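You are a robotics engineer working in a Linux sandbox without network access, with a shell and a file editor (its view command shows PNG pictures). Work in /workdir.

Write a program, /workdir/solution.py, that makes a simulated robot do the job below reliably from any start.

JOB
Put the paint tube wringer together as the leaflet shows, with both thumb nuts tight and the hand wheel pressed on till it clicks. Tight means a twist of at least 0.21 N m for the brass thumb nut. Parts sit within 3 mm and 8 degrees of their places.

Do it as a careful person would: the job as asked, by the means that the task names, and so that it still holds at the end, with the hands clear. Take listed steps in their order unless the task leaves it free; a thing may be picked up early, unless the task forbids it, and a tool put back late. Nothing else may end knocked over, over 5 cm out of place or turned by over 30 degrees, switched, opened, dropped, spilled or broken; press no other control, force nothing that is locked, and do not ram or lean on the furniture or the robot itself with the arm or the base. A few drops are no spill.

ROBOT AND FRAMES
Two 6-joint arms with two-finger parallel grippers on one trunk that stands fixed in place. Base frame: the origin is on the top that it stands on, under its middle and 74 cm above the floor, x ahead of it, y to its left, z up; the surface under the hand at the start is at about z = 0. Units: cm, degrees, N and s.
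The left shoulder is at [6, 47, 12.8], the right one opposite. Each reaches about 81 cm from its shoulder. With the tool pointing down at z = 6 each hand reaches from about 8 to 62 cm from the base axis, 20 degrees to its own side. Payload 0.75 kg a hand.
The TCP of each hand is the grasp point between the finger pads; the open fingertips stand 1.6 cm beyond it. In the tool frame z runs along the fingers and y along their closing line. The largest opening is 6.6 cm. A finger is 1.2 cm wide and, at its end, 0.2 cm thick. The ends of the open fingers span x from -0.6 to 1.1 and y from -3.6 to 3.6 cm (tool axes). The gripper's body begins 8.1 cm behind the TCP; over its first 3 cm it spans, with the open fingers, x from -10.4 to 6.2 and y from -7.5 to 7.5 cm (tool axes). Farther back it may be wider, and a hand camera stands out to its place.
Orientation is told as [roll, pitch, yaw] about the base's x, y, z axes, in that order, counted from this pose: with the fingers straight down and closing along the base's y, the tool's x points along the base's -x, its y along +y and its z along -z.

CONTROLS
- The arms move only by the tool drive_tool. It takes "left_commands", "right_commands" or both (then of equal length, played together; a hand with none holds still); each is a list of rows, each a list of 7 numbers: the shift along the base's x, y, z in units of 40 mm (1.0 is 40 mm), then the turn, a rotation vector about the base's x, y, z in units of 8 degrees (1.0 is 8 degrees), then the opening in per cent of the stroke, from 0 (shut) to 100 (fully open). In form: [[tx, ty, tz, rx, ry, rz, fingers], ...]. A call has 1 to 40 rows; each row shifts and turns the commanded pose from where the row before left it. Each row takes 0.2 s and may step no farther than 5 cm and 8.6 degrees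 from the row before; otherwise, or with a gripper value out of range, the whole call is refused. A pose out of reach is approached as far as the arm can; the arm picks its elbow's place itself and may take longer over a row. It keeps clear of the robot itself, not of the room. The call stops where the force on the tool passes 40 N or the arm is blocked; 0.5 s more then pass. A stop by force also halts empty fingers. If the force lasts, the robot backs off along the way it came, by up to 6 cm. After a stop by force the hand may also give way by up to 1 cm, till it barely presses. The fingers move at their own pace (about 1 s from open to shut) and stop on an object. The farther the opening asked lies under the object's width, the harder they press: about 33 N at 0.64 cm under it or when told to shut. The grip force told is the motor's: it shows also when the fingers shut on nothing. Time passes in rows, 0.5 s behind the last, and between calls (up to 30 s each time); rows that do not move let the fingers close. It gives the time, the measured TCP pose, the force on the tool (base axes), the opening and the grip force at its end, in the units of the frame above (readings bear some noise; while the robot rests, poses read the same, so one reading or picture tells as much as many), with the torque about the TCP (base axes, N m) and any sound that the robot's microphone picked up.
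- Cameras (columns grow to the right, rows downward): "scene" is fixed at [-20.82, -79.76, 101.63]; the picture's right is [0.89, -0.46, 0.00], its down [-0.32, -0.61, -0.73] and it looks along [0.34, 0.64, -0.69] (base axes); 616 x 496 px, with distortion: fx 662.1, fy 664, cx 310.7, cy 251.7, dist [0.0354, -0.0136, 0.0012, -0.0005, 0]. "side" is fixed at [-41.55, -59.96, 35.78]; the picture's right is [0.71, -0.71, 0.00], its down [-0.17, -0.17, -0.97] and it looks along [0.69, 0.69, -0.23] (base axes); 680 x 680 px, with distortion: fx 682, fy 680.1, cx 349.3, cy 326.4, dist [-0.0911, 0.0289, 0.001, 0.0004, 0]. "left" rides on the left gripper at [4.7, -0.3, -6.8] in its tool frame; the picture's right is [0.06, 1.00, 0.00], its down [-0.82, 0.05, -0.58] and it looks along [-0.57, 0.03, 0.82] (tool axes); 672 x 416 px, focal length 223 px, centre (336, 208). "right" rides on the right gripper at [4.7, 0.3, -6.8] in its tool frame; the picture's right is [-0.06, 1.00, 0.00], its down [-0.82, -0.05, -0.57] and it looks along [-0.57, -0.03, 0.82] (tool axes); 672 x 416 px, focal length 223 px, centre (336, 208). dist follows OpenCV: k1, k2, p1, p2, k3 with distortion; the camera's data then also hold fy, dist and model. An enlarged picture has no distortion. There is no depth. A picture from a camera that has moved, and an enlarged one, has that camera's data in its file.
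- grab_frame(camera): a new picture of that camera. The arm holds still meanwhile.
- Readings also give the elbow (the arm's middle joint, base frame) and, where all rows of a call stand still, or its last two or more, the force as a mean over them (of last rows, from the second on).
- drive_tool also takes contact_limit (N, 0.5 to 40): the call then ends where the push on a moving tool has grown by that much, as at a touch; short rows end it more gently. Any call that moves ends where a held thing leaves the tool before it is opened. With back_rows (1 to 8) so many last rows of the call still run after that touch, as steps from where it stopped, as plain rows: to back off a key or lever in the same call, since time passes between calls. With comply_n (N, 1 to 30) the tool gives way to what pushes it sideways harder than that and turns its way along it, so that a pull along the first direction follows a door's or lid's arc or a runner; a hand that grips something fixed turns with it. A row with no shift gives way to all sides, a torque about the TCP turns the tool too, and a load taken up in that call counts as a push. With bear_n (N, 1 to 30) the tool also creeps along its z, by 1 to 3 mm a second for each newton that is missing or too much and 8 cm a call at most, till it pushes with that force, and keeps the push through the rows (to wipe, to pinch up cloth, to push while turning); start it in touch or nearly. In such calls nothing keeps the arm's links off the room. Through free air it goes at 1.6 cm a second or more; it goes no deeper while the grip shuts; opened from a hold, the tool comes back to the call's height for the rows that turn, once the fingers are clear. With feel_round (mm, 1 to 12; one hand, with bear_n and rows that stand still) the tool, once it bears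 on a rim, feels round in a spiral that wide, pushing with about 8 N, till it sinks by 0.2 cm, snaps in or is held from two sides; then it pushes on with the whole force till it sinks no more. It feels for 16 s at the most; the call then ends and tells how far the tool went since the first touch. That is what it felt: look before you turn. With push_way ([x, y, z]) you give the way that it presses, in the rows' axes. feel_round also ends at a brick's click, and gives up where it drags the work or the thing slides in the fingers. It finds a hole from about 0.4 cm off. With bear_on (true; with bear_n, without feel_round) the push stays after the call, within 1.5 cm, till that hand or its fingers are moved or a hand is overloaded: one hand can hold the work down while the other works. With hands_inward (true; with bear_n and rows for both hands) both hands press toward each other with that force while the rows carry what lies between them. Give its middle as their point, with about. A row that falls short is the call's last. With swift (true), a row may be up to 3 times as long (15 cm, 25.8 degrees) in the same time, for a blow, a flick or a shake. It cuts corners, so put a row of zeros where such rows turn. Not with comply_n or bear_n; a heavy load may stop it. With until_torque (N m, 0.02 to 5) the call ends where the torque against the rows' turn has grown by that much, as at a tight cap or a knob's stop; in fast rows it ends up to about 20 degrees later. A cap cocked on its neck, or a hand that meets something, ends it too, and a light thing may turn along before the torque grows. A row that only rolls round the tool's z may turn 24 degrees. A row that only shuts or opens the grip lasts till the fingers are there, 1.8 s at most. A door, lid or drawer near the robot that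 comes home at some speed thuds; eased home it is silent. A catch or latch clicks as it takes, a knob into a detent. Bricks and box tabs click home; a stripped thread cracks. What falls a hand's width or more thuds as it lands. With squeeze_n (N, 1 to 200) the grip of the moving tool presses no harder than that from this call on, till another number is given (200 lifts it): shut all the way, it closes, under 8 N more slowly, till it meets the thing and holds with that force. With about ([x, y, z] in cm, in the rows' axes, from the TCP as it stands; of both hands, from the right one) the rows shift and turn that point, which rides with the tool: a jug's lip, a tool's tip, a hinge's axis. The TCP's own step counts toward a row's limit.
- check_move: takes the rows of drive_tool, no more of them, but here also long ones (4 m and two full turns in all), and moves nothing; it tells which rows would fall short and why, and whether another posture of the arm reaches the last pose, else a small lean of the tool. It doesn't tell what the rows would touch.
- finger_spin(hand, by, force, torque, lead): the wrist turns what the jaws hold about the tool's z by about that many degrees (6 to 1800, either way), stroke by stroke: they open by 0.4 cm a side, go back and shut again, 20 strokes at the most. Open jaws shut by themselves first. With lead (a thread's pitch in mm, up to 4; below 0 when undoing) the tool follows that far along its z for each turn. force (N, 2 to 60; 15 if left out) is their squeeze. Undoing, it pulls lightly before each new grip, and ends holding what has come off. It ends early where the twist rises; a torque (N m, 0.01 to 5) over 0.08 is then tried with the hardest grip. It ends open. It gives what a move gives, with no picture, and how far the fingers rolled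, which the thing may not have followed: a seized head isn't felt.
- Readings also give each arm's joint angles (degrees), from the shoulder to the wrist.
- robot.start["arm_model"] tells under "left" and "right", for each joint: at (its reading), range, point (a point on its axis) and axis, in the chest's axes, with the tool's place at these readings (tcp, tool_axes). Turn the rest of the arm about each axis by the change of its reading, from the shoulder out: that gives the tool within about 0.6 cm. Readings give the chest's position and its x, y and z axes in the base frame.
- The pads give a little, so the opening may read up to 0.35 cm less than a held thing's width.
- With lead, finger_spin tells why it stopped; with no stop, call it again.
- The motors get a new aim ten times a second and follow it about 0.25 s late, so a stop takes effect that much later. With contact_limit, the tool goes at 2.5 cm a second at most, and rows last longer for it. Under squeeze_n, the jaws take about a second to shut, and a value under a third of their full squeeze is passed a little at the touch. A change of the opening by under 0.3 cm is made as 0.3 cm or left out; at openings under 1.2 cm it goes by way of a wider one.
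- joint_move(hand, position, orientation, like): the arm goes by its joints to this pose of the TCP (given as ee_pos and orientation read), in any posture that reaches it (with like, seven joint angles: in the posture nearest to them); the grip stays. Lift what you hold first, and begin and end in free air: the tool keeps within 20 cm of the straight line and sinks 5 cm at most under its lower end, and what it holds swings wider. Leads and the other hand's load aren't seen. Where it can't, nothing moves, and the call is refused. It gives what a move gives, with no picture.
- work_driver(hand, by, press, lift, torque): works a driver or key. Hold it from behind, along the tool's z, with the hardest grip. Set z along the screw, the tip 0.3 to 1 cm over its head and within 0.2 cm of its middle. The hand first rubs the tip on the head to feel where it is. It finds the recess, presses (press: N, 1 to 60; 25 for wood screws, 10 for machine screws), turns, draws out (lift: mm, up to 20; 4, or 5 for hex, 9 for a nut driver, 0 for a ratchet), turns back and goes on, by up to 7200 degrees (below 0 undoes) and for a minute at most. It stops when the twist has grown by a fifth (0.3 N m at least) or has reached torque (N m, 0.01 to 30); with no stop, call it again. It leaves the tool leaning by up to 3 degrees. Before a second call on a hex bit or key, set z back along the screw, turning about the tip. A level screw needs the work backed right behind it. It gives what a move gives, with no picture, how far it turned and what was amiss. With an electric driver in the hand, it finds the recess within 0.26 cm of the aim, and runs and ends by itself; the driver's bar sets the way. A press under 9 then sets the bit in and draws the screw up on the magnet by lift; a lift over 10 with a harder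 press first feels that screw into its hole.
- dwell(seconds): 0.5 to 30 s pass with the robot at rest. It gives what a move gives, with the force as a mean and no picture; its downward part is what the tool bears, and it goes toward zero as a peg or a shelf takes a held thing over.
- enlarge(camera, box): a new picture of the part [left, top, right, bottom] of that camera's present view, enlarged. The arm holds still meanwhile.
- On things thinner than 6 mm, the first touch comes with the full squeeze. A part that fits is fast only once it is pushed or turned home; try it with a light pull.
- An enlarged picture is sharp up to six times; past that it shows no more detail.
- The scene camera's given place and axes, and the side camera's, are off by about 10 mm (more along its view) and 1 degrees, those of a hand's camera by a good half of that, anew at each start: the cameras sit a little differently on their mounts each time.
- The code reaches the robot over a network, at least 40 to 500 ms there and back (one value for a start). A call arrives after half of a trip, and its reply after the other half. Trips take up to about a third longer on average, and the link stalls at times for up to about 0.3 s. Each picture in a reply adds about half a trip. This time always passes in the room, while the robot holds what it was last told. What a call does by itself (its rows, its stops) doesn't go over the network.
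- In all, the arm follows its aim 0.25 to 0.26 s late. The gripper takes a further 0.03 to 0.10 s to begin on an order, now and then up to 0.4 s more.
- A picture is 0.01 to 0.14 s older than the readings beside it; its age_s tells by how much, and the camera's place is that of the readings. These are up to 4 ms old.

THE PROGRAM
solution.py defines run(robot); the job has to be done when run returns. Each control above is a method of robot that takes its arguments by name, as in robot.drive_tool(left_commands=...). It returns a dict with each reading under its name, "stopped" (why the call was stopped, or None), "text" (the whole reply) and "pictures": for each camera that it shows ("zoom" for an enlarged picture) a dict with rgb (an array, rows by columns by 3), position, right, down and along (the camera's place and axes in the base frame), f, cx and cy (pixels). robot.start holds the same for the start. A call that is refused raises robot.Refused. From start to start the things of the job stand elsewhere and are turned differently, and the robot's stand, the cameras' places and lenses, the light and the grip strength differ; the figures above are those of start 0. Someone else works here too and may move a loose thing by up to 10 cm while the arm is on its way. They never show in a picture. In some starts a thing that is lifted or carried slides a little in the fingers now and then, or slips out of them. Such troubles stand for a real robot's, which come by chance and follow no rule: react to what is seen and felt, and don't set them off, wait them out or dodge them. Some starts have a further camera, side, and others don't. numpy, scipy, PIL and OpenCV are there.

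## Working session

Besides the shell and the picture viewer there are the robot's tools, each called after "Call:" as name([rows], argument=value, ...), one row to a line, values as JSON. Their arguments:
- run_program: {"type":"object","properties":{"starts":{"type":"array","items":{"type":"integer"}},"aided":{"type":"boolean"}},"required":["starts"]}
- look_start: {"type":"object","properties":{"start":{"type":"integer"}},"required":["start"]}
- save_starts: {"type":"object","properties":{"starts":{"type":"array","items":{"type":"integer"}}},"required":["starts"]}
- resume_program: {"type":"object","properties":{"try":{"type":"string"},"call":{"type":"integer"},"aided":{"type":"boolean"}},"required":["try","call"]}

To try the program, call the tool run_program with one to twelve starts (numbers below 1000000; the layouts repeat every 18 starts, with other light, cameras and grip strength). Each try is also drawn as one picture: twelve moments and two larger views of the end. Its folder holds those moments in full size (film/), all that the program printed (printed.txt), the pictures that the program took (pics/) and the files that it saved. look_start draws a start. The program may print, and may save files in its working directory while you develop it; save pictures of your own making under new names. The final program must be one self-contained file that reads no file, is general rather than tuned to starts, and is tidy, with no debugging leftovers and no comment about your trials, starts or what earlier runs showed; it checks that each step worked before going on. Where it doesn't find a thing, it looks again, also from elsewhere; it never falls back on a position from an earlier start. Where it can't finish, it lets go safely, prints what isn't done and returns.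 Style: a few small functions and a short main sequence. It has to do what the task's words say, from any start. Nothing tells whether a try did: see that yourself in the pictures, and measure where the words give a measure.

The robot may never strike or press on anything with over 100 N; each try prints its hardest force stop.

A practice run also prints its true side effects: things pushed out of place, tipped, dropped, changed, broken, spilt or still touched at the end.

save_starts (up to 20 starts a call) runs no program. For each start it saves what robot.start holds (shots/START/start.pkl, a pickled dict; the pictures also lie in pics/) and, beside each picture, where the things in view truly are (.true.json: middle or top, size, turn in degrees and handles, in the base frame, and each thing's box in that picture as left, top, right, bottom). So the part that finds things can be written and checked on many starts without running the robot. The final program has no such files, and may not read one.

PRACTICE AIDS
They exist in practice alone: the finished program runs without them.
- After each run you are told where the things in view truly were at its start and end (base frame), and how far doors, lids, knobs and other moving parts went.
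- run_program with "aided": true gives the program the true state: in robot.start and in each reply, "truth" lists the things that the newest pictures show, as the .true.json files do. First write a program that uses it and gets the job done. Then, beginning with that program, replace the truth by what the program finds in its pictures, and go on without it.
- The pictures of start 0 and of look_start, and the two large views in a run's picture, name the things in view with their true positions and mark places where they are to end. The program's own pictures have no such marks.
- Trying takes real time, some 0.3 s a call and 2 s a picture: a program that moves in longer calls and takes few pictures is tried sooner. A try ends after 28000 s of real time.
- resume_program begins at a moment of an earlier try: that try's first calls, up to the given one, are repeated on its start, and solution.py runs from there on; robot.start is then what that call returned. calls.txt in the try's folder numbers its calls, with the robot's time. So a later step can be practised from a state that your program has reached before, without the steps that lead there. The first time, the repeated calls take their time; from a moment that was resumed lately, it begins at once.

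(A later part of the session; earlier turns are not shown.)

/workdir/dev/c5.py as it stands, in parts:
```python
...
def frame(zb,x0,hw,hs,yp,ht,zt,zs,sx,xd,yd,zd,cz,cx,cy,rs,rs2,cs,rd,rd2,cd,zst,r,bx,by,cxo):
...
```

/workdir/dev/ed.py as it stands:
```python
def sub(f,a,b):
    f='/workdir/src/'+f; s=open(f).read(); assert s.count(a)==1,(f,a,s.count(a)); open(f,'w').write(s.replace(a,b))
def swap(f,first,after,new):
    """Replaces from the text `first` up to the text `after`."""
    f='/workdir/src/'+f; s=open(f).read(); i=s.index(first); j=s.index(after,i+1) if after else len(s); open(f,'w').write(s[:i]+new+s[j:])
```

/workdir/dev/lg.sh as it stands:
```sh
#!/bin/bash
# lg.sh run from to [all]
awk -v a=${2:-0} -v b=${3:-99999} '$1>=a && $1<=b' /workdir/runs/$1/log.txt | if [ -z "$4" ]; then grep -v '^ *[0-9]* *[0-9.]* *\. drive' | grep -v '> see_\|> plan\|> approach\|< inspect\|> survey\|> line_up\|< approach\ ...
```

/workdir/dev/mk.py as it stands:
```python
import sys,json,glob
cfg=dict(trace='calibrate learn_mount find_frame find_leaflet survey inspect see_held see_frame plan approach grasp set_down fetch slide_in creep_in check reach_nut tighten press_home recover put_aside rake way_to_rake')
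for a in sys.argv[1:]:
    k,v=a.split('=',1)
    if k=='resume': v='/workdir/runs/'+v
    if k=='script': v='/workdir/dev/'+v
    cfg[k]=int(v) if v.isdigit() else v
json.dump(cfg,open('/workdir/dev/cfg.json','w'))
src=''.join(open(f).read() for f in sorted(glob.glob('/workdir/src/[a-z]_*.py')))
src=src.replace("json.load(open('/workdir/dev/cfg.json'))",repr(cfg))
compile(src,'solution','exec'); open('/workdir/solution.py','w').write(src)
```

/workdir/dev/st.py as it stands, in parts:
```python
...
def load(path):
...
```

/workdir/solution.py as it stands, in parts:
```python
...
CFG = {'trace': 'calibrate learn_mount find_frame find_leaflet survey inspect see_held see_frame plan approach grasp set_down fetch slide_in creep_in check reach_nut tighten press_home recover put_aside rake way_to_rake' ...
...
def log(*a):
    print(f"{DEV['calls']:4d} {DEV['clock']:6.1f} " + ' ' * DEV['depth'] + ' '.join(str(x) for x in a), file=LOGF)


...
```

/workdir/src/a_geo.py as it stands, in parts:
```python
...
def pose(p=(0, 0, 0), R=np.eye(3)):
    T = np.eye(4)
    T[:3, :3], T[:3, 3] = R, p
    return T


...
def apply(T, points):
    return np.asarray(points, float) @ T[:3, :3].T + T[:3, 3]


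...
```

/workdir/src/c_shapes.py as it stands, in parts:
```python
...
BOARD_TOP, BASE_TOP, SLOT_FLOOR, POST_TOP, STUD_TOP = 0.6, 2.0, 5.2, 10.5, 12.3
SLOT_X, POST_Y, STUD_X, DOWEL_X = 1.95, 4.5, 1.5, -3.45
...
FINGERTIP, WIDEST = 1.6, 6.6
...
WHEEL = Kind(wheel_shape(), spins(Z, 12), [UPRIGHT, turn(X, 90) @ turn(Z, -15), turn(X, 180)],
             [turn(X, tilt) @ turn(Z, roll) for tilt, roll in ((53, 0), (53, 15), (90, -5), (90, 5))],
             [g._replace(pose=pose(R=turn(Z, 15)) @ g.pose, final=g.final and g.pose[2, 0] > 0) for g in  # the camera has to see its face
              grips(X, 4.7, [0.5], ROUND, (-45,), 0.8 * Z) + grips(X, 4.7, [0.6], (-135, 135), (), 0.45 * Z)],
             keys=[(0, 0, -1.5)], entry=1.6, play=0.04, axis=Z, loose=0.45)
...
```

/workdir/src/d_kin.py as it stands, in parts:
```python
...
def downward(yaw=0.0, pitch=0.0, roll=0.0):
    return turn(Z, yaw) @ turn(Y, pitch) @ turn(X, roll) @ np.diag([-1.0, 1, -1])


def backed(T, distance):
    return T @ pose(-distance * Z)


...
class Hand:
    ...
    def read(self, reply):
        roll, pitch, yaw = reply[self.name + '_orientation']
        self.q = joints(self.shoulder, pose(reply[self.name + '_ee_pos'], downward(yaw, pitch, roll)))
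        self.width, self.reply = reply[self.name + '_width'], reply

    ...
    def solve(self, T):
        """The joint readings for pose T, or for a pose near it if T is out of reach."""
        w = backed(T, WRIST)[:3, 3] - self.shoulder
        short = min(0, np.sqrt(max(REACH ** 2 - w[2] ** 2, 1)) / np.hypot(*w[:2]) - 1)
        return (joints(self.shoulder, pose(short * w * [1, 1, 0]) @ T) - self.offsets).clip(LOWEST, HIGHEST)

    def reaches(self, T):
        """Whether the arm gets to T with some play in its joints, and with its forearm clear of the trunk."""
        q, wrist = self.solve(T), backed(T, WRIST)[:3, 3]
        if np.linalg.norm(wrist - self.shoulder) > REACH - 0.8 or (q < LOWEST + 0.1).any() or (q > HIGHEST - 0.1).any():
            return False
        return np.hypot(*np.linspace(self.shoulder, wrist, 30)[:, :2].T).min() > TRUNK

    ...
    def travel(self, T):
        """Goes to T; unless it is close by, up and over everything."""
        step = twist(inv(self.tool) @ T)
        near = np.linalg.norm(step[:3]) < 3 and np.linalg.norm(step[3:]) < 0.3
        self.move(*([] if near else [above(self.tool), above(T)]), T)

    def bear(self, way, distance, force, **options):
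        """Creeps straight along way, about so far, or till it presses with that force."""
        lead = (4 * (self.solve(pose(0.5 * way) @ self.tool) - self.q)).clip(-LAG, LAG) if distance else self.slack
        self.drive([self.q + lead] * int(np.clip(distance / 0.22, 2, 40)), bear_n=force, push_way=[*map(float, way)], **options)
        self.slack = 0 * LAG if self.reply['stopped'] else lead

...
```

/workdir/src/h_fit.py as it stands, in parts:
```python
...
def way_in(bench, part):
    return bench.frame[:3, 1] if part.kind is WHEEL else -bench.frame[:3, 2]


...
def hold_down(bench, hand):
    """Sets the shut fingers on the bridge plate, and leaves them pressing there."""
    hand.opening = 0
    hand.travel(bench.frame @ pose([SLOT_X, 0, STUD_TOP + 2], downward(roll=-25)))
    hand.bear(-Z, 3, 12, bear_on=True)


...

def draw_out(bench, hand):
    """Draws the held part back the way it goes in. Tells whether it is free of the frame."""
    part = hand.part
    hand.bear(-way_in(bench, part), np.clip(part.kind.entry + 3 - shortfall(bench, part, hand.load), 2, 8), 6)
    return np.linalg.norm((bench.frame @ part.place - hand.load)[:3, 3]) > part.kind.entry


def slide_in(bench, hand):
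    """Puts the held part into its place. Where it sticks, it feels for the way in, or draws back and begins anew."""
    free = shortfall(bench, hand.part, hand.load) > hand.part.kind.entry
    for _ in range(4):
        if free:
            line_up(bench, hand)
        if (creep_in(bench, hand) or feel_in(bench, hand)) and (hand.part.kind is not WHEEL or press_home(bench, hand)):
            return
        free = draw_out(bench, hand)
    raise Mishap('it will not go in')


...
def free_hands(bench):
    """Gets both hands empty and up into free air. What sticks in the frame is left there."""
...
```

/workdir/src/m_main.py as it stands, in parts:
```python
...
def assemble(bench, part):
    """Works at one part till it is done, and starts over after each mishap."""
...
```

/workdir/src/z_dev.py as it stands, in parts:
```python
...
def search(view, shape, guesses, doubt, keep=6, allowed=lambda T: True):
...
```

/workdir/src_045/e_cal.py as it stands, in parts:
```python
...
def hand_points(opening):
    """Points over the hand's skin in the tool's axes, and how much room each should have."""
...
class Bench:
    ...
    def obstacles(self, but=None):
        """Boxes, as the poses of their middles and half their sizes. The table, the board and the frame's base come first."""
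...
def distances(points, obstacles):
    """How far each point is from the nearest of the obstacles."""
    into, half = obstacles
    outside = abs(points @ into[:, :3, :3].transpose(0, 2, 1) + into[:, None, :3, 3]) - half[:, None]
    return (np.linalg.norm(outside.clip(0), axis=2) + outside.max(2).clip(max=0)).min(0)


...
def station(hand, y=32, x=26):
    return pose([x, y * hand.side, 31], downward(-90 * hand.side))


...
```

```bash
cd /workdir/dev && cat > /tmp/e2.py <<'E'
from ed import *
swap('h_fit.py', 'def draw_out', 'def slide_in', '''def draw_out(bench, hand):
    """Draws the held part back the way it goes in, if it is near its place. Tells whether it is free of the frame."""
    def distance():
        return np.linalg.norm((bench.frame @ part.place - hand.load)[:3, 3])
    part = hand.part
    if distance() < part.kind.entry + 2:
        hand.bear(-way_in(bench, part), part.kind.entry + 3 - distance(), 6)
    return distance() > part.kind.entry


''')
E
PYTHONPATH=. python3 /tmp/e2.py; cat st.py; cat > q2.py <<'E'
from st import *
b=load('045_start88/ck_522.pkl') if False else load('044_start66/ck_54.pkl')
L,R=b.hands.values(); w=b.parts[-1]
g=[g for g in WHEEL.grips if g.final]; print(len(g))
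TR=b.frame@w.place@g[0].pose
for yaw,pitch,roll in ((0,0,-25),(0,0,-15),(0,0,0),(-30,0,-25)):
  for back in (0,3,6):
    TL=b.frame@pose([SLOT_X,0,POST_TOP+.8],downward(yaw,pitch,roll))@pose(-FINGERTIP*Z)
    A,B=apply(TL,hand_points(0)[0]),apply(backed(TR,back),hand_points(4.7)[0])
    for p in b.parts[:-1]: p.fitted=True
    into,half=b.obstacles()
    print(yaw,pitch,roll,back,'gap',np.linalg.norm(A[:,None]-B,axis=2).min().round(1),np.degrees(L.solve(TL)).round(),L.reaches(TL),'obst',distances(A[24:],(into,half)).min().round(1))
E
python3 q2.py; python3 q1.py | sed 's/.*| wh/wh/'
```

```text
from lib import *
def load(path):
    state = pickle.load(open('/workdir/runs/'+path,'rb'))
    bench = Bench.__new__(Bench)
    vars(bench).update(dict(looks=0), **state['bench'])
    bench.parts, bench.hands = leaflet_steps(), {}
    for p, s in zip(bench.parts, state['parts']):
        vars(p).update(s)
    for n, s in state['hands'].items():
        h = bench.hands[n] = Hand.__new__(Hand)
        vars(h).update(s, robot=None, reply=None)
        h.part = None if h.part is None else bench.parts[h.part]
        h.grip = h.grip and Grip(*h.grip)
    return bench

def view_at(run, call, bench, hand, width=6.6):
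    """The calibrated view of an enlarge call."""
    d='/workdir/runs/'+run
    calls=[int(l.split()[0]) for l in open(d+'/calls.txt') if 'enlarge' in l]
    pics=sorted(glob.glob(d+'/pics/*_zoom.json'),key=lambda f:int(f.split('/')[-1].split('_')[0]))
    f=pics[calls.index(call)]
    s=json.load(open(f)); s['rgb']=cv2.imread(f[:-5]+'.png')[...,::-1]
    s0=json.load(open(d+f'/pics/000_{hand.name}.json'))
    m=pose([4.7,-0.3*hand.side,-6.8],Rotation.from_matrix(np.c_[[0.06*hand.side,1,0],[-0.82,0.05*hand.side,-0.575],[-0.572,0.033*hand.side,0.82]]).as_matrix())
    tool=hand.at(joints(hand.shoulder,campose(s)@inv(m)))
    return View(s,tool@hand.mount,[(fingers_shape(width),tool)]),tool

def view2(run,call,first,hand,width):
    d='/workdir/runs/'+run
    calls=[int(l.split()[0]) for l in open(d+'/calls.txt') if 'enlarge' in l and int(l.split()[0])>first]
    pics=sorted(glob.glob(d+'/pics/*_zoom.json'),key=lambda f:int(f.split('/')[-1].split('_')[0]))
    pics=pics[-len(calls):]
    f=pics[calls.index(call)]
    s=json.load(open(f)); s['rgb']=cv2.imread(f[:-5]+'.png')[...,::-1]
    m=pose([4.7,-0.3*hand.side,-6.8],Rotation.from_matrix(np.c_[[0.06*hand.side,1,0],[-0.82,0.05*hand.side,-0.575],[-0.572,0.033*hand.side,0.82]]).as_matrix())
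    tool=hand.at(joints(hand.shoulder,campose(s)@inv(m)))
    return View(s,tool@hand.mount,[(fingers_shape(width),tool)])
1
0 0 -25 0 gap 5.2 [-46. -71.  92. -27.  54. -38.] True obst 0.6
0 0 -25 3 gap 7.0 [-46. -71.  92. -27.  54. -38.] True obst 0.6
0 0 -25 6 gap 9.5 [-46. -71.  92. -27.  54. -38.] True obst 0.6
0 0 -15 0 gap 3.1 [-49. -67.  83. -16.  64. -48.] True obst 0.7
0 0 -15 3 gap 5.2 [-49. -67.  83. -16.  64. -48.] True obst 0.7
0 0 -15 6 gap 7.8 [-49. -67.  83. -16.  64. -48.] True obst 0.7
0 0 0 0 gap 0.7 [-54. -59.  70.  -6.  80. -56.] True obst 0.9
0 0 0 3 gap 2.4 [-54. -59.  70.  -6.  80. -56.] True obst 0.9
0 0 0 6 gap 5.0 [-54. -59.  70.  -6.  80. -56.] True obst 0.9
-30 0 -25 0 gap 4.3 [-43. -64.  82. -32.  69.  -6.] True obst 0.6
-30 0 -25 3 gap 6.1 [-43. -64.  82. -32.  69.  -6.] True obst 0.6
-30 0 -25 6 gap 8.6 [-43. -64.  82. -32.  69.  -6.] True obst 0.6
wh r14>[14. -4.] r45
wh r45 !lim 121 at [ 37. -18.]
wh r45
wh r45
wh r14
wh r45
wh r45
wh r45
wh r14
wh r45 !lim 121 at [ 50. -23.]
wh r45 !lim 121 at [ 37. -21.]
wh r45
wh r45 !lim 121 at [ 36. -21.]
wh r45 !lim 121 at [ 35. -21.]
wh r14
wh r45 !lim 121 at [ 33. -19.]
wh r45
wh r45 !lim 121 at [ 42. -17.]
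```

```bash
cd /workdir && sed -i 's/downward(roll=-25)/downward(roll=-30)/' src/h_fit.py && cat dev/d1.py && cat > dev/w1.py <<'E'
keep=[int(x) for x in str(CFG['parts']).split(',')]
for i in keep:
    assemble(bench, bench.parts[i])
free_hands(bench)
for hand in bench.hands.values():
    hand.travel(station(hand))
raise Halt
E
python3 dev/mk.py script=w1.py parts=0,6,10 firm=14 real=3000
```

```text
rng=np.random.default_rng(int(abs(np.sum(robot.start['pictures']['scene']['position']))*100)+CFG.get('seed',0))
def truly(part):
    return [(t['centre'],t.get('tilt')) for t in DEV['truth'] if t['name'].endswith(part.name) and 'centre' in t]
def get(part):
    for n in range(CFG.get('tries',3)):
        try:
            checkpoint(bench,'get '+part.name)
            fetch(bench,part); return True
        except Mishap as e:
            print('  ',DEV['calls'],part.name,e)
            try: free_hands(bench)
            except Mishap as e: print('   free',e)
    return False
for k in rng.permutation([int(x) for x in str(CFG['parts']).split(',')]):
    part=bench.parts[k]; hand=bench.hands[part.hand]
    if not get(part): print('FAILED first',part.name); continue
    for n in range(CFG.get('drops',2)):
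        a,b=hand.tool[:3,3],(bench.frame@part.place)[:3,3]
        t=rng.uniform(0.1,0.85); p=a+t*(b-a); p[2]=19
        way=unit((b-a)*[1,1,0]); R=Rotation.from_rotvec(t*rotvec(goal(bench,hand)[:3,:3]@hand.tool[:3,:3].T)).as_matrix()@hand.tool[:3,:3]
        try:
            visit(bench,hand,pose(p-3*way,R))
            hand.part=None; hand.opening=WIDEST
            hand.move(pose(4*way)@hand.tool)
            free_hands(bench)
        except Mishap as e: print('   drop',e)
        c=DEV['calls']; log('DROPPED',part.name,p)
        ok=get(part)
        print('OK  ' if ok else 'FAIL',part.name,'from',p[:2].round(),'calls',c,DEV['calls'],truly(part) if ok else '')
        if not ok: break
    if hand.part:
        try: free_hands(bench)
        except Mishap as e: print('   aside',e)
raise Halt
```

Call:
run_program(starts=[90,94,98,104,91,93,96,97])

```text
start 90: the program ran to its end; ended at 470 s after 146 calls; force stops 0; side effects: none; picture: runs/046_start90/film.png
truly, at the start (base frame, cm): brass roller middle [25.0, 28.2, 2.4], turned -54.0 degrees; steel roller middle [31.5, 29.0, 2.4], turned -55.0 degrees; white spacer block middle [19.7, 12.4, 0.7], turned 11.0 degrees; red pressure block middle [22.6, -14.8, 1.3], turned -112.0 degrees; white spacer block middle [19.5, -9.8, 0.7], turned -176.0 degrees; red pressure block middle [17.2, -24.1, 0.7], turned 146.0 degrees; bridge plate middle [39.5, 29.0, 1.8], turned -90.0 degrees; tube bed middle [39.4, -4.3, 3.0], turned -109.0 degrees; brass thumb nut middle [10.3, 0.6, 0.7], turned -158.0 degrees; brass thumb nut middle [31.5, -20.9, 1.3], turned 115.0 degrees; hand wheel middle [47.0, -21.3, 1.7], turned 150.0 degrees; wringer frame middle [29.0, 9.0, 6.5], turned -90.0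 degrees; wringer board middle [33.0, 9.0, 1.3], turned -90.0 degrees; wringer leaflet middle [58.6, 6.8, 13.3], turned -88.0 degrees
truly, at the end (base frame, cm): brass roller middle [31.2, 8.9, 5.8], turned -77.0 degrees; steel roller middle [31.5, 29.1, 2.4], turned -56.0 degrees; white spacer block middle [19.7, 12.4, 0.7], turned 11.0 degrees; red pressure block middle [22.6, -14.7, 1.3], turned -112.0 degrees; white spacer block middle [19.5, -9.8, 0.7], turned -176.0 degrees; red pressure block middle [17.2, -24.1, 0.7], turned 146.0 degrees; bridge plate middle [31.1, 9.6, 10.9], turned -88.0 degrees; tube bed middle [39.4, -4.2, 3.0], turned -109.0 degrees; brass thumb nut middle [10.3, 0.6, 0.7], turned -158.0 degrees; brass thumb nut middle [31.5, -20.8, 1.3], turned 115.0 degrees; hand wheel middle [31.4, 2.4, 5.8], turned 2.0 degrees; wringer frame middle [29.2, 9.6, 6.5], turned -88.0 degrees; wringer board middle [33.0, 9.1, 1.3], turned -90.0 degrees

start 94: the program ran to its end; ended at 419 s after 130 calls; force stops 0; side effects: none; picture: runs/046_start94/film.png
truly, at the start (base frame, cm): brass roller middle [25.0, 28.2, 2.4], turned -55.0 degrees; steel roller middle [31.5, 29.0, 2.4], turned -56.0 degrees; white spacer block middle [13.1, 3.3, 0.7], turned -155.0 degrees; red pressure block middle [31.3, -11.9, 1.3], turned -102.0 degrees; white spacer block middle [20.5, -8.3, 1.1], turned 70.0 degrees; red pressure block middle [18.3, -21.0, 0.7], turned 179.0 degrees; bridge plate middle [39.5, 29.0, 1.8], turned -90.0 degrees; tube bed middle [42.1, 3.0, 3.0], turned 81.0 degrees; brass thumb nut middle [29.6, -2.0, 1.3], turned -119.0 degrees; brass thumb nut middle [13.9, -11.7, 0.7], turned 105.0 degrees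; hand wheel middle [46.7, -23.1, 1.7], turned -113.0 degrees; wringer frame middle [29.0, 9.0, 6.5], turned -90.0 degrees; wringer board middle [33.0, 9.0, 1.3], turned -90.0 degrees; wringer leaflet middle [58.0, 11.2, 13.3], turned -92.0 degrees; saucer leaflet middle [62.9, 56.5, 13.3], turned -90.0 degrees
truly, at the end (base frame, cm): brass roller middle [31.1, 8.3, 5.8], turned -75.0 degrees; steel roller middle [31.5, 29.0, 2.4], turned -55.0 degrees; white spacer block middle [13.1, 3.3, 0.7], turned -155.0 degrees; red pressure block middle [31.3, -11.9, 1.3], turned -102.0 degrees; white spacer block middle [20.5, -8.3, 1.1], turned 71.0 degrees; red pressure block middle [18.3, -21.0, 0.7], turned 179.0 degrees; bridge plate middle [31.1, 9.1, 10.9], turned -90.0 degrees; tube bed middle [42.1, 3.0, 3.0], turned 81.0 degrees; brass thumb nut middle [29.6, -2.0, 1.3], turned -119.0 degrees; brass thumb nut middle [13.9, -11.7, 0.7], turned 105.0 degrees; hand wheel middle [31.1, 1.8, 5.8], turned 180.0 degrees; wringer frame middle [29.0, 9.1, 6.5], turned -90.0 degrees; wringer board middle [33.0, 9.0, 1.3], turned -90.0 degrees; wringer leaflet middle [58.0, 11.2, 13.3], turned -92.0 degrees

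start 98: the program ran to its end; ended at 512 s after 138 calls; force stops 0; side effects: none; picture: runs/046_start98/film.png
truly, at the start (base frame, cm): brass roller middle [20.0, 23.2, 2.4], turned -53.0 degrees; steel roller middle [26.5, 24.0, 2.4], turned -54.0 degrees; white spacer block middle [13.4, -9.0, 0.7], turned -179.0 degrees; red pressure block middle [25.6, -24.0, 1.3], turned 152.0 degrees; white spacer block middle [19.5, -13.7, 1.3], turned -90.0 degrees; red pressure block middle [9.6, -29.8, 0.7], turned -167.0 degrees; bridge plate middle [34.5, 24.0, 1.8], turned -90.0 degrees; tube bed middle [36.4, -15.6, 3.0], turned -147.0 degrees; brass thumb nut middle [18.1, -7.9, 1.3], turned 100.0 degrees; brass thumb nut middle [29.4, -18.4, 1.3], turned -79.0 degrees; hand wheel middle [36.7, -28.4, 1.7], turned 152.0 degrees; wringer frame middle [24.0, 4.0, 6.5], turned -90.0 degrees; wringer leaflet middle [51.5, 3.9, 13.3], turned -90.0 degrees; wringer board middle [28.0, 4.0, 1.3], turned -90.0 degrees
truly, at the end (base frame, cm): brass roller middle [26.3, 4.1, 5.8], turned -78.0 degrees; steel roller middle [26.5, 24.0, 2.4], turned -56.0 degrees; white spacer block middle [13.4, -9.0, 0.7], turned -179.0 degrees; red pressure block middle [25.6, -24.0, 1.3], turned 152.0 degrees; white spacer block middle [19.5, -13.7, 1.3], turned -90.0 degrees; red pressure block middle [9.6, -29.8, 0.7], turned -167.0 degrees; bridge plate middle [26.2, 4.9, 10.9], turned -87.0 degrees; tube bed middle [36.4, -15.6, 3.0], turned -147.0 degrees; brass thumb nut middle [18.1, -7.9, 1.3], turned 99.0 degrees; brass thumb nut middle [29.4, -18.4, 1.3], turned -79.0 degrees; hand wheel middle [26.6, -2.3, 5.8], turned -177.0 degrees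; wringer frame middle [24.2, 4.8, 6.5], turned -87.0 degrees; wringer board middle [28.0, 4.1, 1.3], turned -90.0 degrees; saucer leaflet middle [57.9, 51.5, 13.3], turned -90.0 degrees; wringer leaflet middle [51.5, 3.9, 13.3], turned -90.0 degrees

start 104: the program ran to its end; ended at 496 s after 145 calls; force stops 0; side effects: none; picture: runs/046_start104/film.png
truly, at the start (base frame, cm): brass roller middle [25.0, 28.2, 2.4], turned -54.0 degrees; steel roller middle [31.5, 29.0, 2.4], turned -55.0 degrees; white spacer block middle [29.8, -4.1, 1.3], turned -81.0 degrees; red pressure block middle [20.2, -11.9, 0.8], turned -13.0 degrees; white spacer block middle [32.3, -9.3, 1.3], turned -150.0 degrees; red pressure block middle [25.7, -25.4, 0.7], turned -103.0 degrees; bridge plate middle [39.5, 29.0, 1.8], turned -90.0 degrees; tube bed middle [40.2, 8.4, 3.0], turned -97.0 degrees; brass thumb nut middle [4.6, 7.2, 0.7], turned -103.0 degrees; brass thumb nut middle [29.7, -18.6, 1.3], turned 116.0 degrees; hand wheel middle [42.0, -24.7, 1.7], turned -156.0 degrees; wringer frame middle [29.0, 9.0, 6.5], turned -90.0 degrees; wringer board middle [33.0, 9.0, 1.3], turned -90.0 degrees; wringer leaflet middle [58.7, 1.1, 13.3], turned -84.0 degrees
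truly, at the end (base frame, cm): brass roller middle [31.1, 8.3, 5.8], turned -73.0 degrees; steel roller middle [31.5, 29.0, 2.4], turned -55.0 degrees; white spacer block middle [29.8, -4.1, 1.3], turned -81.0 degrees; red pressure block middle [20.2, -11.8, 0.8], turned -13.0 degrees; white spacer block middle [32.3, -9.3, 1.3], turned -150.0 degrees; red pressure block middle [25.7, -25.4, 0.7], turned -103.0 degrees; bridge plate middle [31.1, 9.1, 10.9], turned -90.0 degrees; tube bed middle [40.2, 8.4, 3.0], turned -97.0 degrees; brass thumb nut middle [4.6, 7.2, 0.7], turned -103.0 degrees; brass thumb nut middle [29.7, -18.6, 1.3], turned 116.0 degrees; hand wheel middle [31.1, 1.8, 5.8], turned -179.0 degrees; wringer frame middle [29.0, 9.1, 6.5], turned -90.0 degrees; wringer board middle [33.0, 9.1, 1.3], turned -90.0 degrees

start 91: the program ran to its end; ended at 443 s after 130 calls; force stops 0; side effects: none; picture: runs/046_start91/film.png
truly, at the start (base frame, cm): brass roller middle [25.0, 28.2, 2.4], turned -54.0 degrees; steel roller middle [31.5, 29.0, 2.4], turned -56.0 degrees; white spacer block middle [17.0, 3.4, 0.7], turned -153.0 degrees; red pressure block middle [10.0, -13.7, 0.7], turned 137.0 degrees; white spacer block middle [20.1, -9.5, 0.8], turned -100.0 degrees; red pressure block middle [11.5, -23.8, 0.7], turned -179.0 degrees; bridge plate middle [39.5, 29.0, 1.8], turned -90.0 degrees; tube bed middle [41.1, -6.0, 3.0], turned -70.0 degrees; brass thumb nut middle [12.6, 3.7, 0.7], turned 175.0 degrees; brass thumb nut middle [31.8, -20.8, 1.3], turned -15.0 degrees; hand wheel middle [37.3, -17.9, 2.1], turned -2.0 degrees; wringer frame middle [29.0, 9.0, 6.5], turned -90.0 degrees; wringer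 board middle [33.0, 9.0, 1.3], turned -90.0 degrees; wringer leaflet middle [57.9, -1.2, 13.3], turned -88.0 degrees
truly, at the end (base frame, cm): brass roller middle [31.1, 8.3, 5.8], turned -75.0 degrees; steel roller middle [31.5, 29.0, 2.4], turned -55.0 degrees; white spacer block middle [17.0, 3.4, 0.7], turned -153.0 degrees; red pressure block middle [10.0, -13.7, 0.7], turned 137.0 degrees; white spacer block middle [20.1, -9.5, 0.8], turned -100.0 degrees; red pressure block middle [11.5, -23.8, 0.7], turned -179.0 degrees; bridge plate middle [31.1, 9.1, 10.9], turned -90.0 degrees; tube bed middle [41.1, -6.0, 3.0], turned -70.0 degrees; brass thumb nut middle [12.6, 3.7, 0.7], turned 175.0 degrees; brass thumb nut middle [31.8, -20.8, 1.3], turned -15.0 degrees; hand wheel middle [31.1, 1.8, 5.8], turned -180.0 degrees; wringer frame middle [29.0, 9.1, 6.5], turned -90.0 degrees; wringer board middle [33.0, 9.0, 1.3], turned -90.0 degrees

start 93: the program ran to its end; ended at 443 s after 130 calls; force stops 0; side effects: none; picture: runs/046_start93/film.png
truly, at the start (base frame, cm): brass roller middle [20.0, 23.2, 2.4], turned -56.0 degrees; steel roller middle [26.5, 24.0, 2.4], turned -57.0 degrees; white spacer block middle [15.0, 2.7, 0.8], turned -150.0 degrees; red pressure block middle [23.9, -23.6, 1.3], turned -50.0 degrees; white spacer block middle [25.6, -12.8, 1.3], turned 33.0 degrees; red pressure block middle [15.0, -29.8, 0.7], turned 52.0 degrees; bridge plate middle [34.5, 24.0, 1.8], turned -90.0 degrees; tube bed middle [34.9, 7.7, 3.0], turned 1.0 degrees; brass thumb nut middle [28.6, -6.4, 1.3], turned 81.0 degrees; brass thumb nut middle [1.8, -18.4, 0.7], turned -30.0 degrees; hand wheel middle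 [39.3, -24.6, 2.1], turned -102.0 degrees; wringer frame middle [24.0, 4.0, 6.5], turned -90.0 degrees; wringer board middle [28.0, 4.0, 1.3], turned -90.0 degrees; wringer leaflet middle [54.1, -1.0, 13.3], turned -92.0 degrees
truly, at the end (base frame, cm): brass roller middle [26.1, 3.3, 5.8], turned -75.0 degrees; steel roller middle [26.5, 24.0, 2.4], turned -56.0 degrees; white spacer block middle [15.0, 2.7, 0.8], turned -150.0 degrees; red pressure block middle [23.9, -23.6, 1.3], turned -50.0 degrees; white spacer block middle [25.6, -12.8, 1.3], turned 33.0 degrees; red pressure block middle [15.0, -29.8, 0.7], turned 52.0 degrees; bridge plate middle [26.1, 4.1, 10.9], turned -90.0 degrees; tube bed middle [34.9, 7.7, 3.0], turned 1.0 degrees; brass thumb nut middle [28.6, -6.4, 1.3], turned 81.0 degrees; brass thumb nut middle [1.8, -18.4, 0.7], turned -30.0 degrees; hand wheel middle [26.1, -3.2, 5.8], turned -180.0 degrees; wringer frame middle [24.0, 4.1, 6.5], turned -90.0 degrees; wringer board middle [28.0, 4.0, 1.3], turned -90.0 degrees; saucer leaflet middle [57.9, 51.5, 13.3], turned -90.0 degrees

start 96: the program ran to its end; ended at 538 s after 155 calls; force stops 0; side effects: none; picture: runs/046_start96/film.png
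truly, at the start (base frame, cm): brass roller middle [25.0, 23.2, 2.4], turned -54.0 degrees; steel roller middle [31.5, 24.0, 2.4], turned -55.0 degrees; white spacer block middle [16.5, -4.3, 0.7], turned 165.0 degrees; red pressure block middle [19.6, -20.6, 0.9], turned 24.0 degrees; white spacer block middle [20.1, -14.9, 0.9], turned -159.0 degrees; red pressure block middle [6.0, -21.9, 0.7], turned -129.0 degrees; bridge plate middle [39.5, 24.0, 1.8], turned -90.0 degrees; tube bed middle [40.1, -1.7, 3.0], turned 48.0 degrees; brass thumb nut middle [28.5, -6.7, 1.3], turned -170.0 degrees; brass thumb nut middle [31.2, -26.2, 1.3], turned -17.0 degrees; hand wheel middle [36.3, -18.1, 2.1], turned -13.0 degrees; wringer frame middle [29.0, 4.0, 6.5], turned -90.0 degrees; wringer board middle [33.0, 4.0, 1.3], turned -90.0 degrees; wringer leaflet middle [58.4, -3.2, 13.3], turned -94.0 degrees
truly, at the end (base frame, cm): brass roller middle [31.1, 3.3, 5.8], turned -72.0 degrees; steel roller middle [31.5, 24.0, 2.4], turned -54.0 degrees; white spacer block middle [16.5, -4.3, 0.7], turned 165.0 degrees; red pressure block middle [19.6, -20.6, 0.9], turned 24.0 degrees; white spacer block middle [20.1, -14.9, 0.9], turned -159.0 degrees; red pressure block middle [6.0, -21.9, 0.7], turned -129.0 degrees; bridge plate middle [31.1, 4.1, 10.9], turned -90.0 degrees; tube bed middle [40.1, -1.7, 3.0], turned 48.0 degrees; brass thumb nut middle [28.5, -6.7, 1.3], turned -170.0 degrees; brass thumb nut middle [31.2, -26.2, 1.3], turned -17.0 degrees; hand wheel middle [31.1, -3.2, 5.8], turned -180.0 degrees; wringer frame middle [29.0, 4.1, 6.5], turned -90.0 degrees; wringer board middle [33.0, 4.1, 1.3], turned -90.0 degrees

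start 97: the program ran to its end; ended at 444 s after 128 calls; force stops 0; side effects: none; picture: runs/046_start97/film.png
truly, at the start (base frame, cm): brass roller middle [25.0, 28.2, 2.4], turned -55.0 degrees; steel roller middle [31.5, 29.0, 2.4], turned -56.0 degrees; white spacer block middle [20.2, -6.0, 0.8], turned -173.0 degrees; red pressure block middle [12.2, -13.4, 0.7], turned -82.0 degrees; white spacer block middle [31.0, -8.8, 1.3], turned -36.0 degrees; red pressure block middle [12.8, -28.5, 0.7], turned 23.0 degrees; bridge plate middle [39.5, 29.0, 1.8], turned -90.0 degrees; tube bed middle [38.3, -8.8, 3.0], turned 20.0 degrees; brass thumb nut middle [12.0, 4.1, 0.7], turned 138.0 degrees; brass thumb nut middle [31.1, -14.4, 1.3], turned 122.0 degrees; hand wheel middle [44.0, -17.1, 2.1], turned -56.0 degrees; wringer frame middle [29.0, 9.0, 6.5], turned -90.0 degrees; wringer board middle [33.0, 9.0, 1.3], turned -90.0 degrees; wringer leaflet middle [58.1, 9.5, 13.3], turned -92.0 degrees; saucer leaflet middle [62.9, 56.5, 13.3], turned -90.0 degrees
truly, at the end (base frame, cm): brass roller middle [31.1, 8.3, 5.8], turned -73.0 degrees; steel roller middle [31.5, 29.0, 2.4], turned -54.0 degrees; white spacer block middle [20.2, -6.0, 0.8], turned -173.0 degrees; red pressure block middle [12.2, -13.4, 0.7], turned -82.0 degrees; white spacer block middle [31.0, -8.8, 1.3], turned -36.0 degrees; red pressure block middle [12.8, -28.5, 0.7], turned 23.0 degrees; bridge plate middle [31.1, 9.1, 10.9], turned -90.0 degrees; tube bed middle [38.3, -8.8, 3.0], turned 19.0 degrees; brass thumb nut middle [12.0, 4.1, 0.7], turned 138.0 degrees; brass thumb nut middle [31.1, -14.4, 1.3], turned 122.0 degrees; hand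 wheel middle [31.1, 1.8, 5.8], turned -179.0 degrees; wringer frame middle [29.1, 9.1, 6.5], turned -90.0 degrees; wringer board middle [33.0, 9.0, 1.3], turned -90.0 degrees; wringer leaflet middle [58.1, 9.5, 13.3], turned -92.0 degrees
```

```bash
cd /workdir; cat > dev/w2.py <<'E'
import sys,re,glob
for r in sorted(glob.glob('/workdir/runs/'+sys.argv[1]+'_*')):
    L=open(r+'/log.txt').read().split('\n')
    idx=[i for i,l in enumerate(L) if 'CHECKPOINT holding hand wheel' in l]
    if not idx: continue
    out=[]
    for l in L[idx[0]:]:
        l=re.sub(' +',' ',l).strip()
        if ' nudge ' in l: out.append('N'+l.split('nudge')[1].replace(' calls','').replace('0.','.'))
        elif ' bear ' in l:
            m=re.search(r'bear (\d+) (\{.*\})?.*-> \[(.*?)\] ?(\[.*?\])? ?F',l)
            if m:
                f=m.group(1)
                out.append(f"b{f}{'*' if m.group(2) else ''}({m.group(3).split()[1]};{(m.group(4) or '').replace(' ',',')}){'SNAP' if 'snap' in l else ''}" if f=='5' or 'snap' in l else 'b'+f)
            else: out.append('hold')
        elif 'see WHEEL' in l: out.append('W'+l.split()[4])
        elif 'see BRIDGED' in l: out.append('B'+l.split()[4])
        elif ' ! ' in l or 'mishap' in l: out.append('!!')
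    print(r.split('start')[-1],' '.join(out)[:400])
E
python3 dev/w2.py 046; dev/lg.sh 046_start98 122 140 all | cut -c1-260
```

```text
104 W0.78 B0.78 W0.80 B0.74 N [-.11 -. -.01] -> [.02 . .04] 2 b5(-0.25;[0.,0.,0.7]) hold b14 b16(-0.08;[-0.2,0.,0.8])SNAP b1
90 W0.80 B0.76 W0.79 B0.75 N [.1 . .17] -> [-.04 -. .01] 2 b5(-1.62;[,0.5,0.,-1.1]) b5(-1.6;[,0.6,0.,-0.9]) b9 b5(-1.11;[-2.1,-0.,-1.8]) b6 W0.77 B0.76 W0.79 B0.76 N [ .01 -. .21] -> [-.02 -. .04] 2 b5(-0.24;[,0.2,0.,-0.2]) hold b14 b16(-0.07;[-0.3,-0.,-0.2])SNAP b1
91 W0.80 B0.79 W0.77 B0.78 N [-.02 -. .08] -> [.01 . .02] 2 b5(-0.27;[,0.,-0.,-0.3]) hold b14 b16 b18(-0.09;[-0.2,-0.,-0.2])SNAP b1
93 W0.77 B0.82 W0.81 B0.75 N [ .11 -. .08] -> [-. . -.02] 1 b5(-0.26;[,0.2,-0.,0.,]) hold b14 b16 b18(-0.08;[-0.,-0.,0.2])SNAP b1
94 W0.76 B0.76 W0.76 B0.76 N [.12 . .07] -> [-.01 . .04] 2 b5(-0.22;[,0.4,0.,-0.6]) hold b14(-0.1;[,0.2,0.,-0.5])SNAP b1
96 W0.84 B0.83 W0.85 B0.80 N [-.22 . .05] -> [-. . .] 2 b5(-0.3;[0.3,0.,0.,]) hold b14 b16 b18(-0.09;[0.,0.,0.2])SNAP b1
97 W0.81 B0.82 W0.81 B0.81 N [-.01 . .04] -> [-.01 . .04] 0 b5(-0.21;[-0.2,0.,0.3]) hold b14 b16 b18(0.01;[-0.6,0.,0.5])SNAP b1
98 W0.71 B0.75 W0.71 B0.76 N [-.05 -. .06] -> [.01 . .07] 4 b5(-1.74;[0.2,0.,1.6]) b5(-1.72;[0.1,0.,1.6]) b9 b5(0.53;[-1.9,-0.,0.9]) hold b14(0.74;[-2.2,-0.,1.2])SNAP b1
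 122 455.7 . drive_ r 3 [26.15 -6.63 6.62] w 4.6 F [-0.2 -0.5 -1.3] tq [-0.05, -0.24, -0.13] 
 122 455.7 nudge [-0.05 -0. 0.06] -> [0.01 0. 0.07] 4 calls
 122 455.7 > creep_in right
 123 460.3 . drive_ r 19 {'bear_n': 5, 'push_way': [-0.007509080363027445, 0.999971481844478, -0.00080573560211914]} [26.23 -6.16 6.28] w 4.6 F [ -4.5 -13.4 1.6] tq [0.1, 0.08, 0.02] 
 123 460.3 bear 5 [ 0.04 -2.21 -0.08] [0.6 0. 1.4] -> [ 0.11 -1.74 -0.43] [0.2 0. 1.6] F [-4.84, -12.84, 2.56] HEARD 
 124 464.3 . drive_ r 16 {'bear_n': 5, 'push_way': [-0.007509080363027445, 0.999971481844478, -0.00080573560211914]} [26.25 -6.14 6.26] w 4.6 F [ -5.2 -13.8 2.9] tq [0.07, 0.02, 0.02] 
 124 464.3 bear 5 [ 0.11 -1.74 -0.43] [0.2 0. 1.6] -> [ 0.13 -1.72 -0.45] [0.1 0. 1.6] F [-4.63, -13.22, 2.39] HEARD 
 124 464.3 < creep_in False cpu 0.0
 125 473.8 . drive_ r 2 {'bear_n': 9, 'push_way': [-0.007509080363027445, 0.999971481844478, -0.00080573560211914], 'feel_round': 4} [26.37 -5.26 6.77] w 4.6 F [-0.1 -1.8 -1.8] tq [-0.05, -0.03, -0.15] stopped in row 2 (
 125 473.8 bear 9 {'feel_round': 4} [ 0.13 -1.72 -0.45] [0.1 0. 1.6] -> [ 0.28 -0.83 0.04] [-1.4 -0. 0.9] F [-2.58, -15.84, -0.25] it sank and bears again, or is held from two sides; the com HEARD 
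 125 473.8 > creep_in right
 126 477.0 . drive_ r 12 {'bear_n': 5, 'push_way': [-0.007509080363027445, 0.999971481844478, -0.00080573560211914]} [26.57 -3.91 6.46] w 4.6 F [ -5.6 -16. 5. ] tq [0.02, 0.02, 0.0] 
 126 477.0 bear 5 [ 0.28 -0.83 0.04] [-1.4 -0. 0.9] -> [ 0.46 0.53 -0.28] [-1.9 -0. 0.9] F [-4.02, -11.38, 2.61] HEARD 
 126 477.0 < creep_in True cpu 0.0
 126 477.0 > press_home right
 127 483.2 . drive_ l 24 [25.66 4.13 14.02] w 0.0 F [ 1.7 -1.6 5.2] tq [0.2, 0.06, -0.12] 
 128 486.6 . drive_ l 13 {'bear_n': 12, 'push_way': [-0.0, -0.0, -1.0], 'bear_on': True} [25.74 3.83 13.02] w 0.0 F [ 1. 0.8 16.4] tq [0.05, 0.15, -0.06] 
 128 486.6 bear 12 {'bear_on': True} 25.26867772135101 4.5420651221039705 13.59565864600841 -> 25.329793374469755 4.232732980696657 12.59179890786288 F [1.42, -0.73, 14.6] HEARD 
 129 488.6 . drive_ r 6 {'bear_n': 14, 'push_way': [-0.007509080363027445, 0.999971481844478, -0.00080573560211914]} [26.61 -3.7 6.46] w 4.6 F [ -6.8 -19.4 9.4] tq [-0.2, -0.12, 0.14] heard: snap
 129 488.6 bear 14 [ 0.46 0.53 -0.28] [-1.9 -0. 0.9] -> [ 0.49 0.74 -0.29] [-2.2 -0. 1.2] F [-7.18, -22.33, 7.87] HEARD snap
 130 491.1 . drive_ r 9 {'bear_n': 1, 'push_way': [-0.007509080363027445, 0.999971481844478, -0.00080573560211914]} [26.61 -3.69 6.47] w 4.6 F [-1.8 -9.1 5.3] tq [0.02, 0.08, 0.11] 
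 130 491.1 bear 1 [ 0.49 0.74 -0.29] [-2.2 -0. 1.2] -> [ 0.49 0.75 -0.27] [-1.8 -0. 1. ] F [0.36, -5.64, 4.7] HEARD 
 130 491.1 < press_home True cpu 0.1
 130 491.1 < slide_in None cpu 3.9
 131 492.3 . drive_ r 1 {'squeeze_n': 200} [26.41 -3.56 6.5 ] w 6.2 F [-1.2 -3.7 0.9] tq [-0.03, 0.19, 0.18] 
 132 494.5 . drive_ r 7 [26.41 -7.59 11.09] w 6.2 F [ 4.2 8.5 -2.5] tq [0.1, -0.12, -0.16] 
 133 495.7 . drive_ l 1 {'squeeze_n': 200} [25.75 3.67 13.2 ] w 0.48 F [ 2.5 -2.4 15.9] tq [-0.03, 0.15, -0.05] 
 134 497.9 . drive_ l 7 [26.53 2.68 21.89] w 0.6 F [ 1. 0. -5.8] tq [-0.17, -0.08, 0.05] 
 135 499.1 . drive_ r 1 {'squeeze_n': 200} [26.32 -7.72 11.03] w 6.6 F [ 3.6 5.7 -3.5] tq [0.06, -0.15, -0.14] 
 136 501.2 . drive_ r 7 [26.54 -7.69 19.64] w 6.6 F [-0.2 -0.6 -6.4] tq [0.17, -0.12, -0.14] 
 137 507.5 . drive_ l 24 [26.41 31.67 32.11] w 6.6 F [ 1. -3. -3.9] tq [-0.14, -0.09, 0.01] 
 138 511.7 . drive_ r 17 [ 25.99 -32.3 31.81] w 6.6 F [-0.7 0.6 -6.6] tq [0.19, -0.2, 0.03] 
 138 511.7 END real 1266
```

```bash
cd /workdir && cp -r src src_046 && python3 dev/mk.py real=6000
```

```text
(no output)
```

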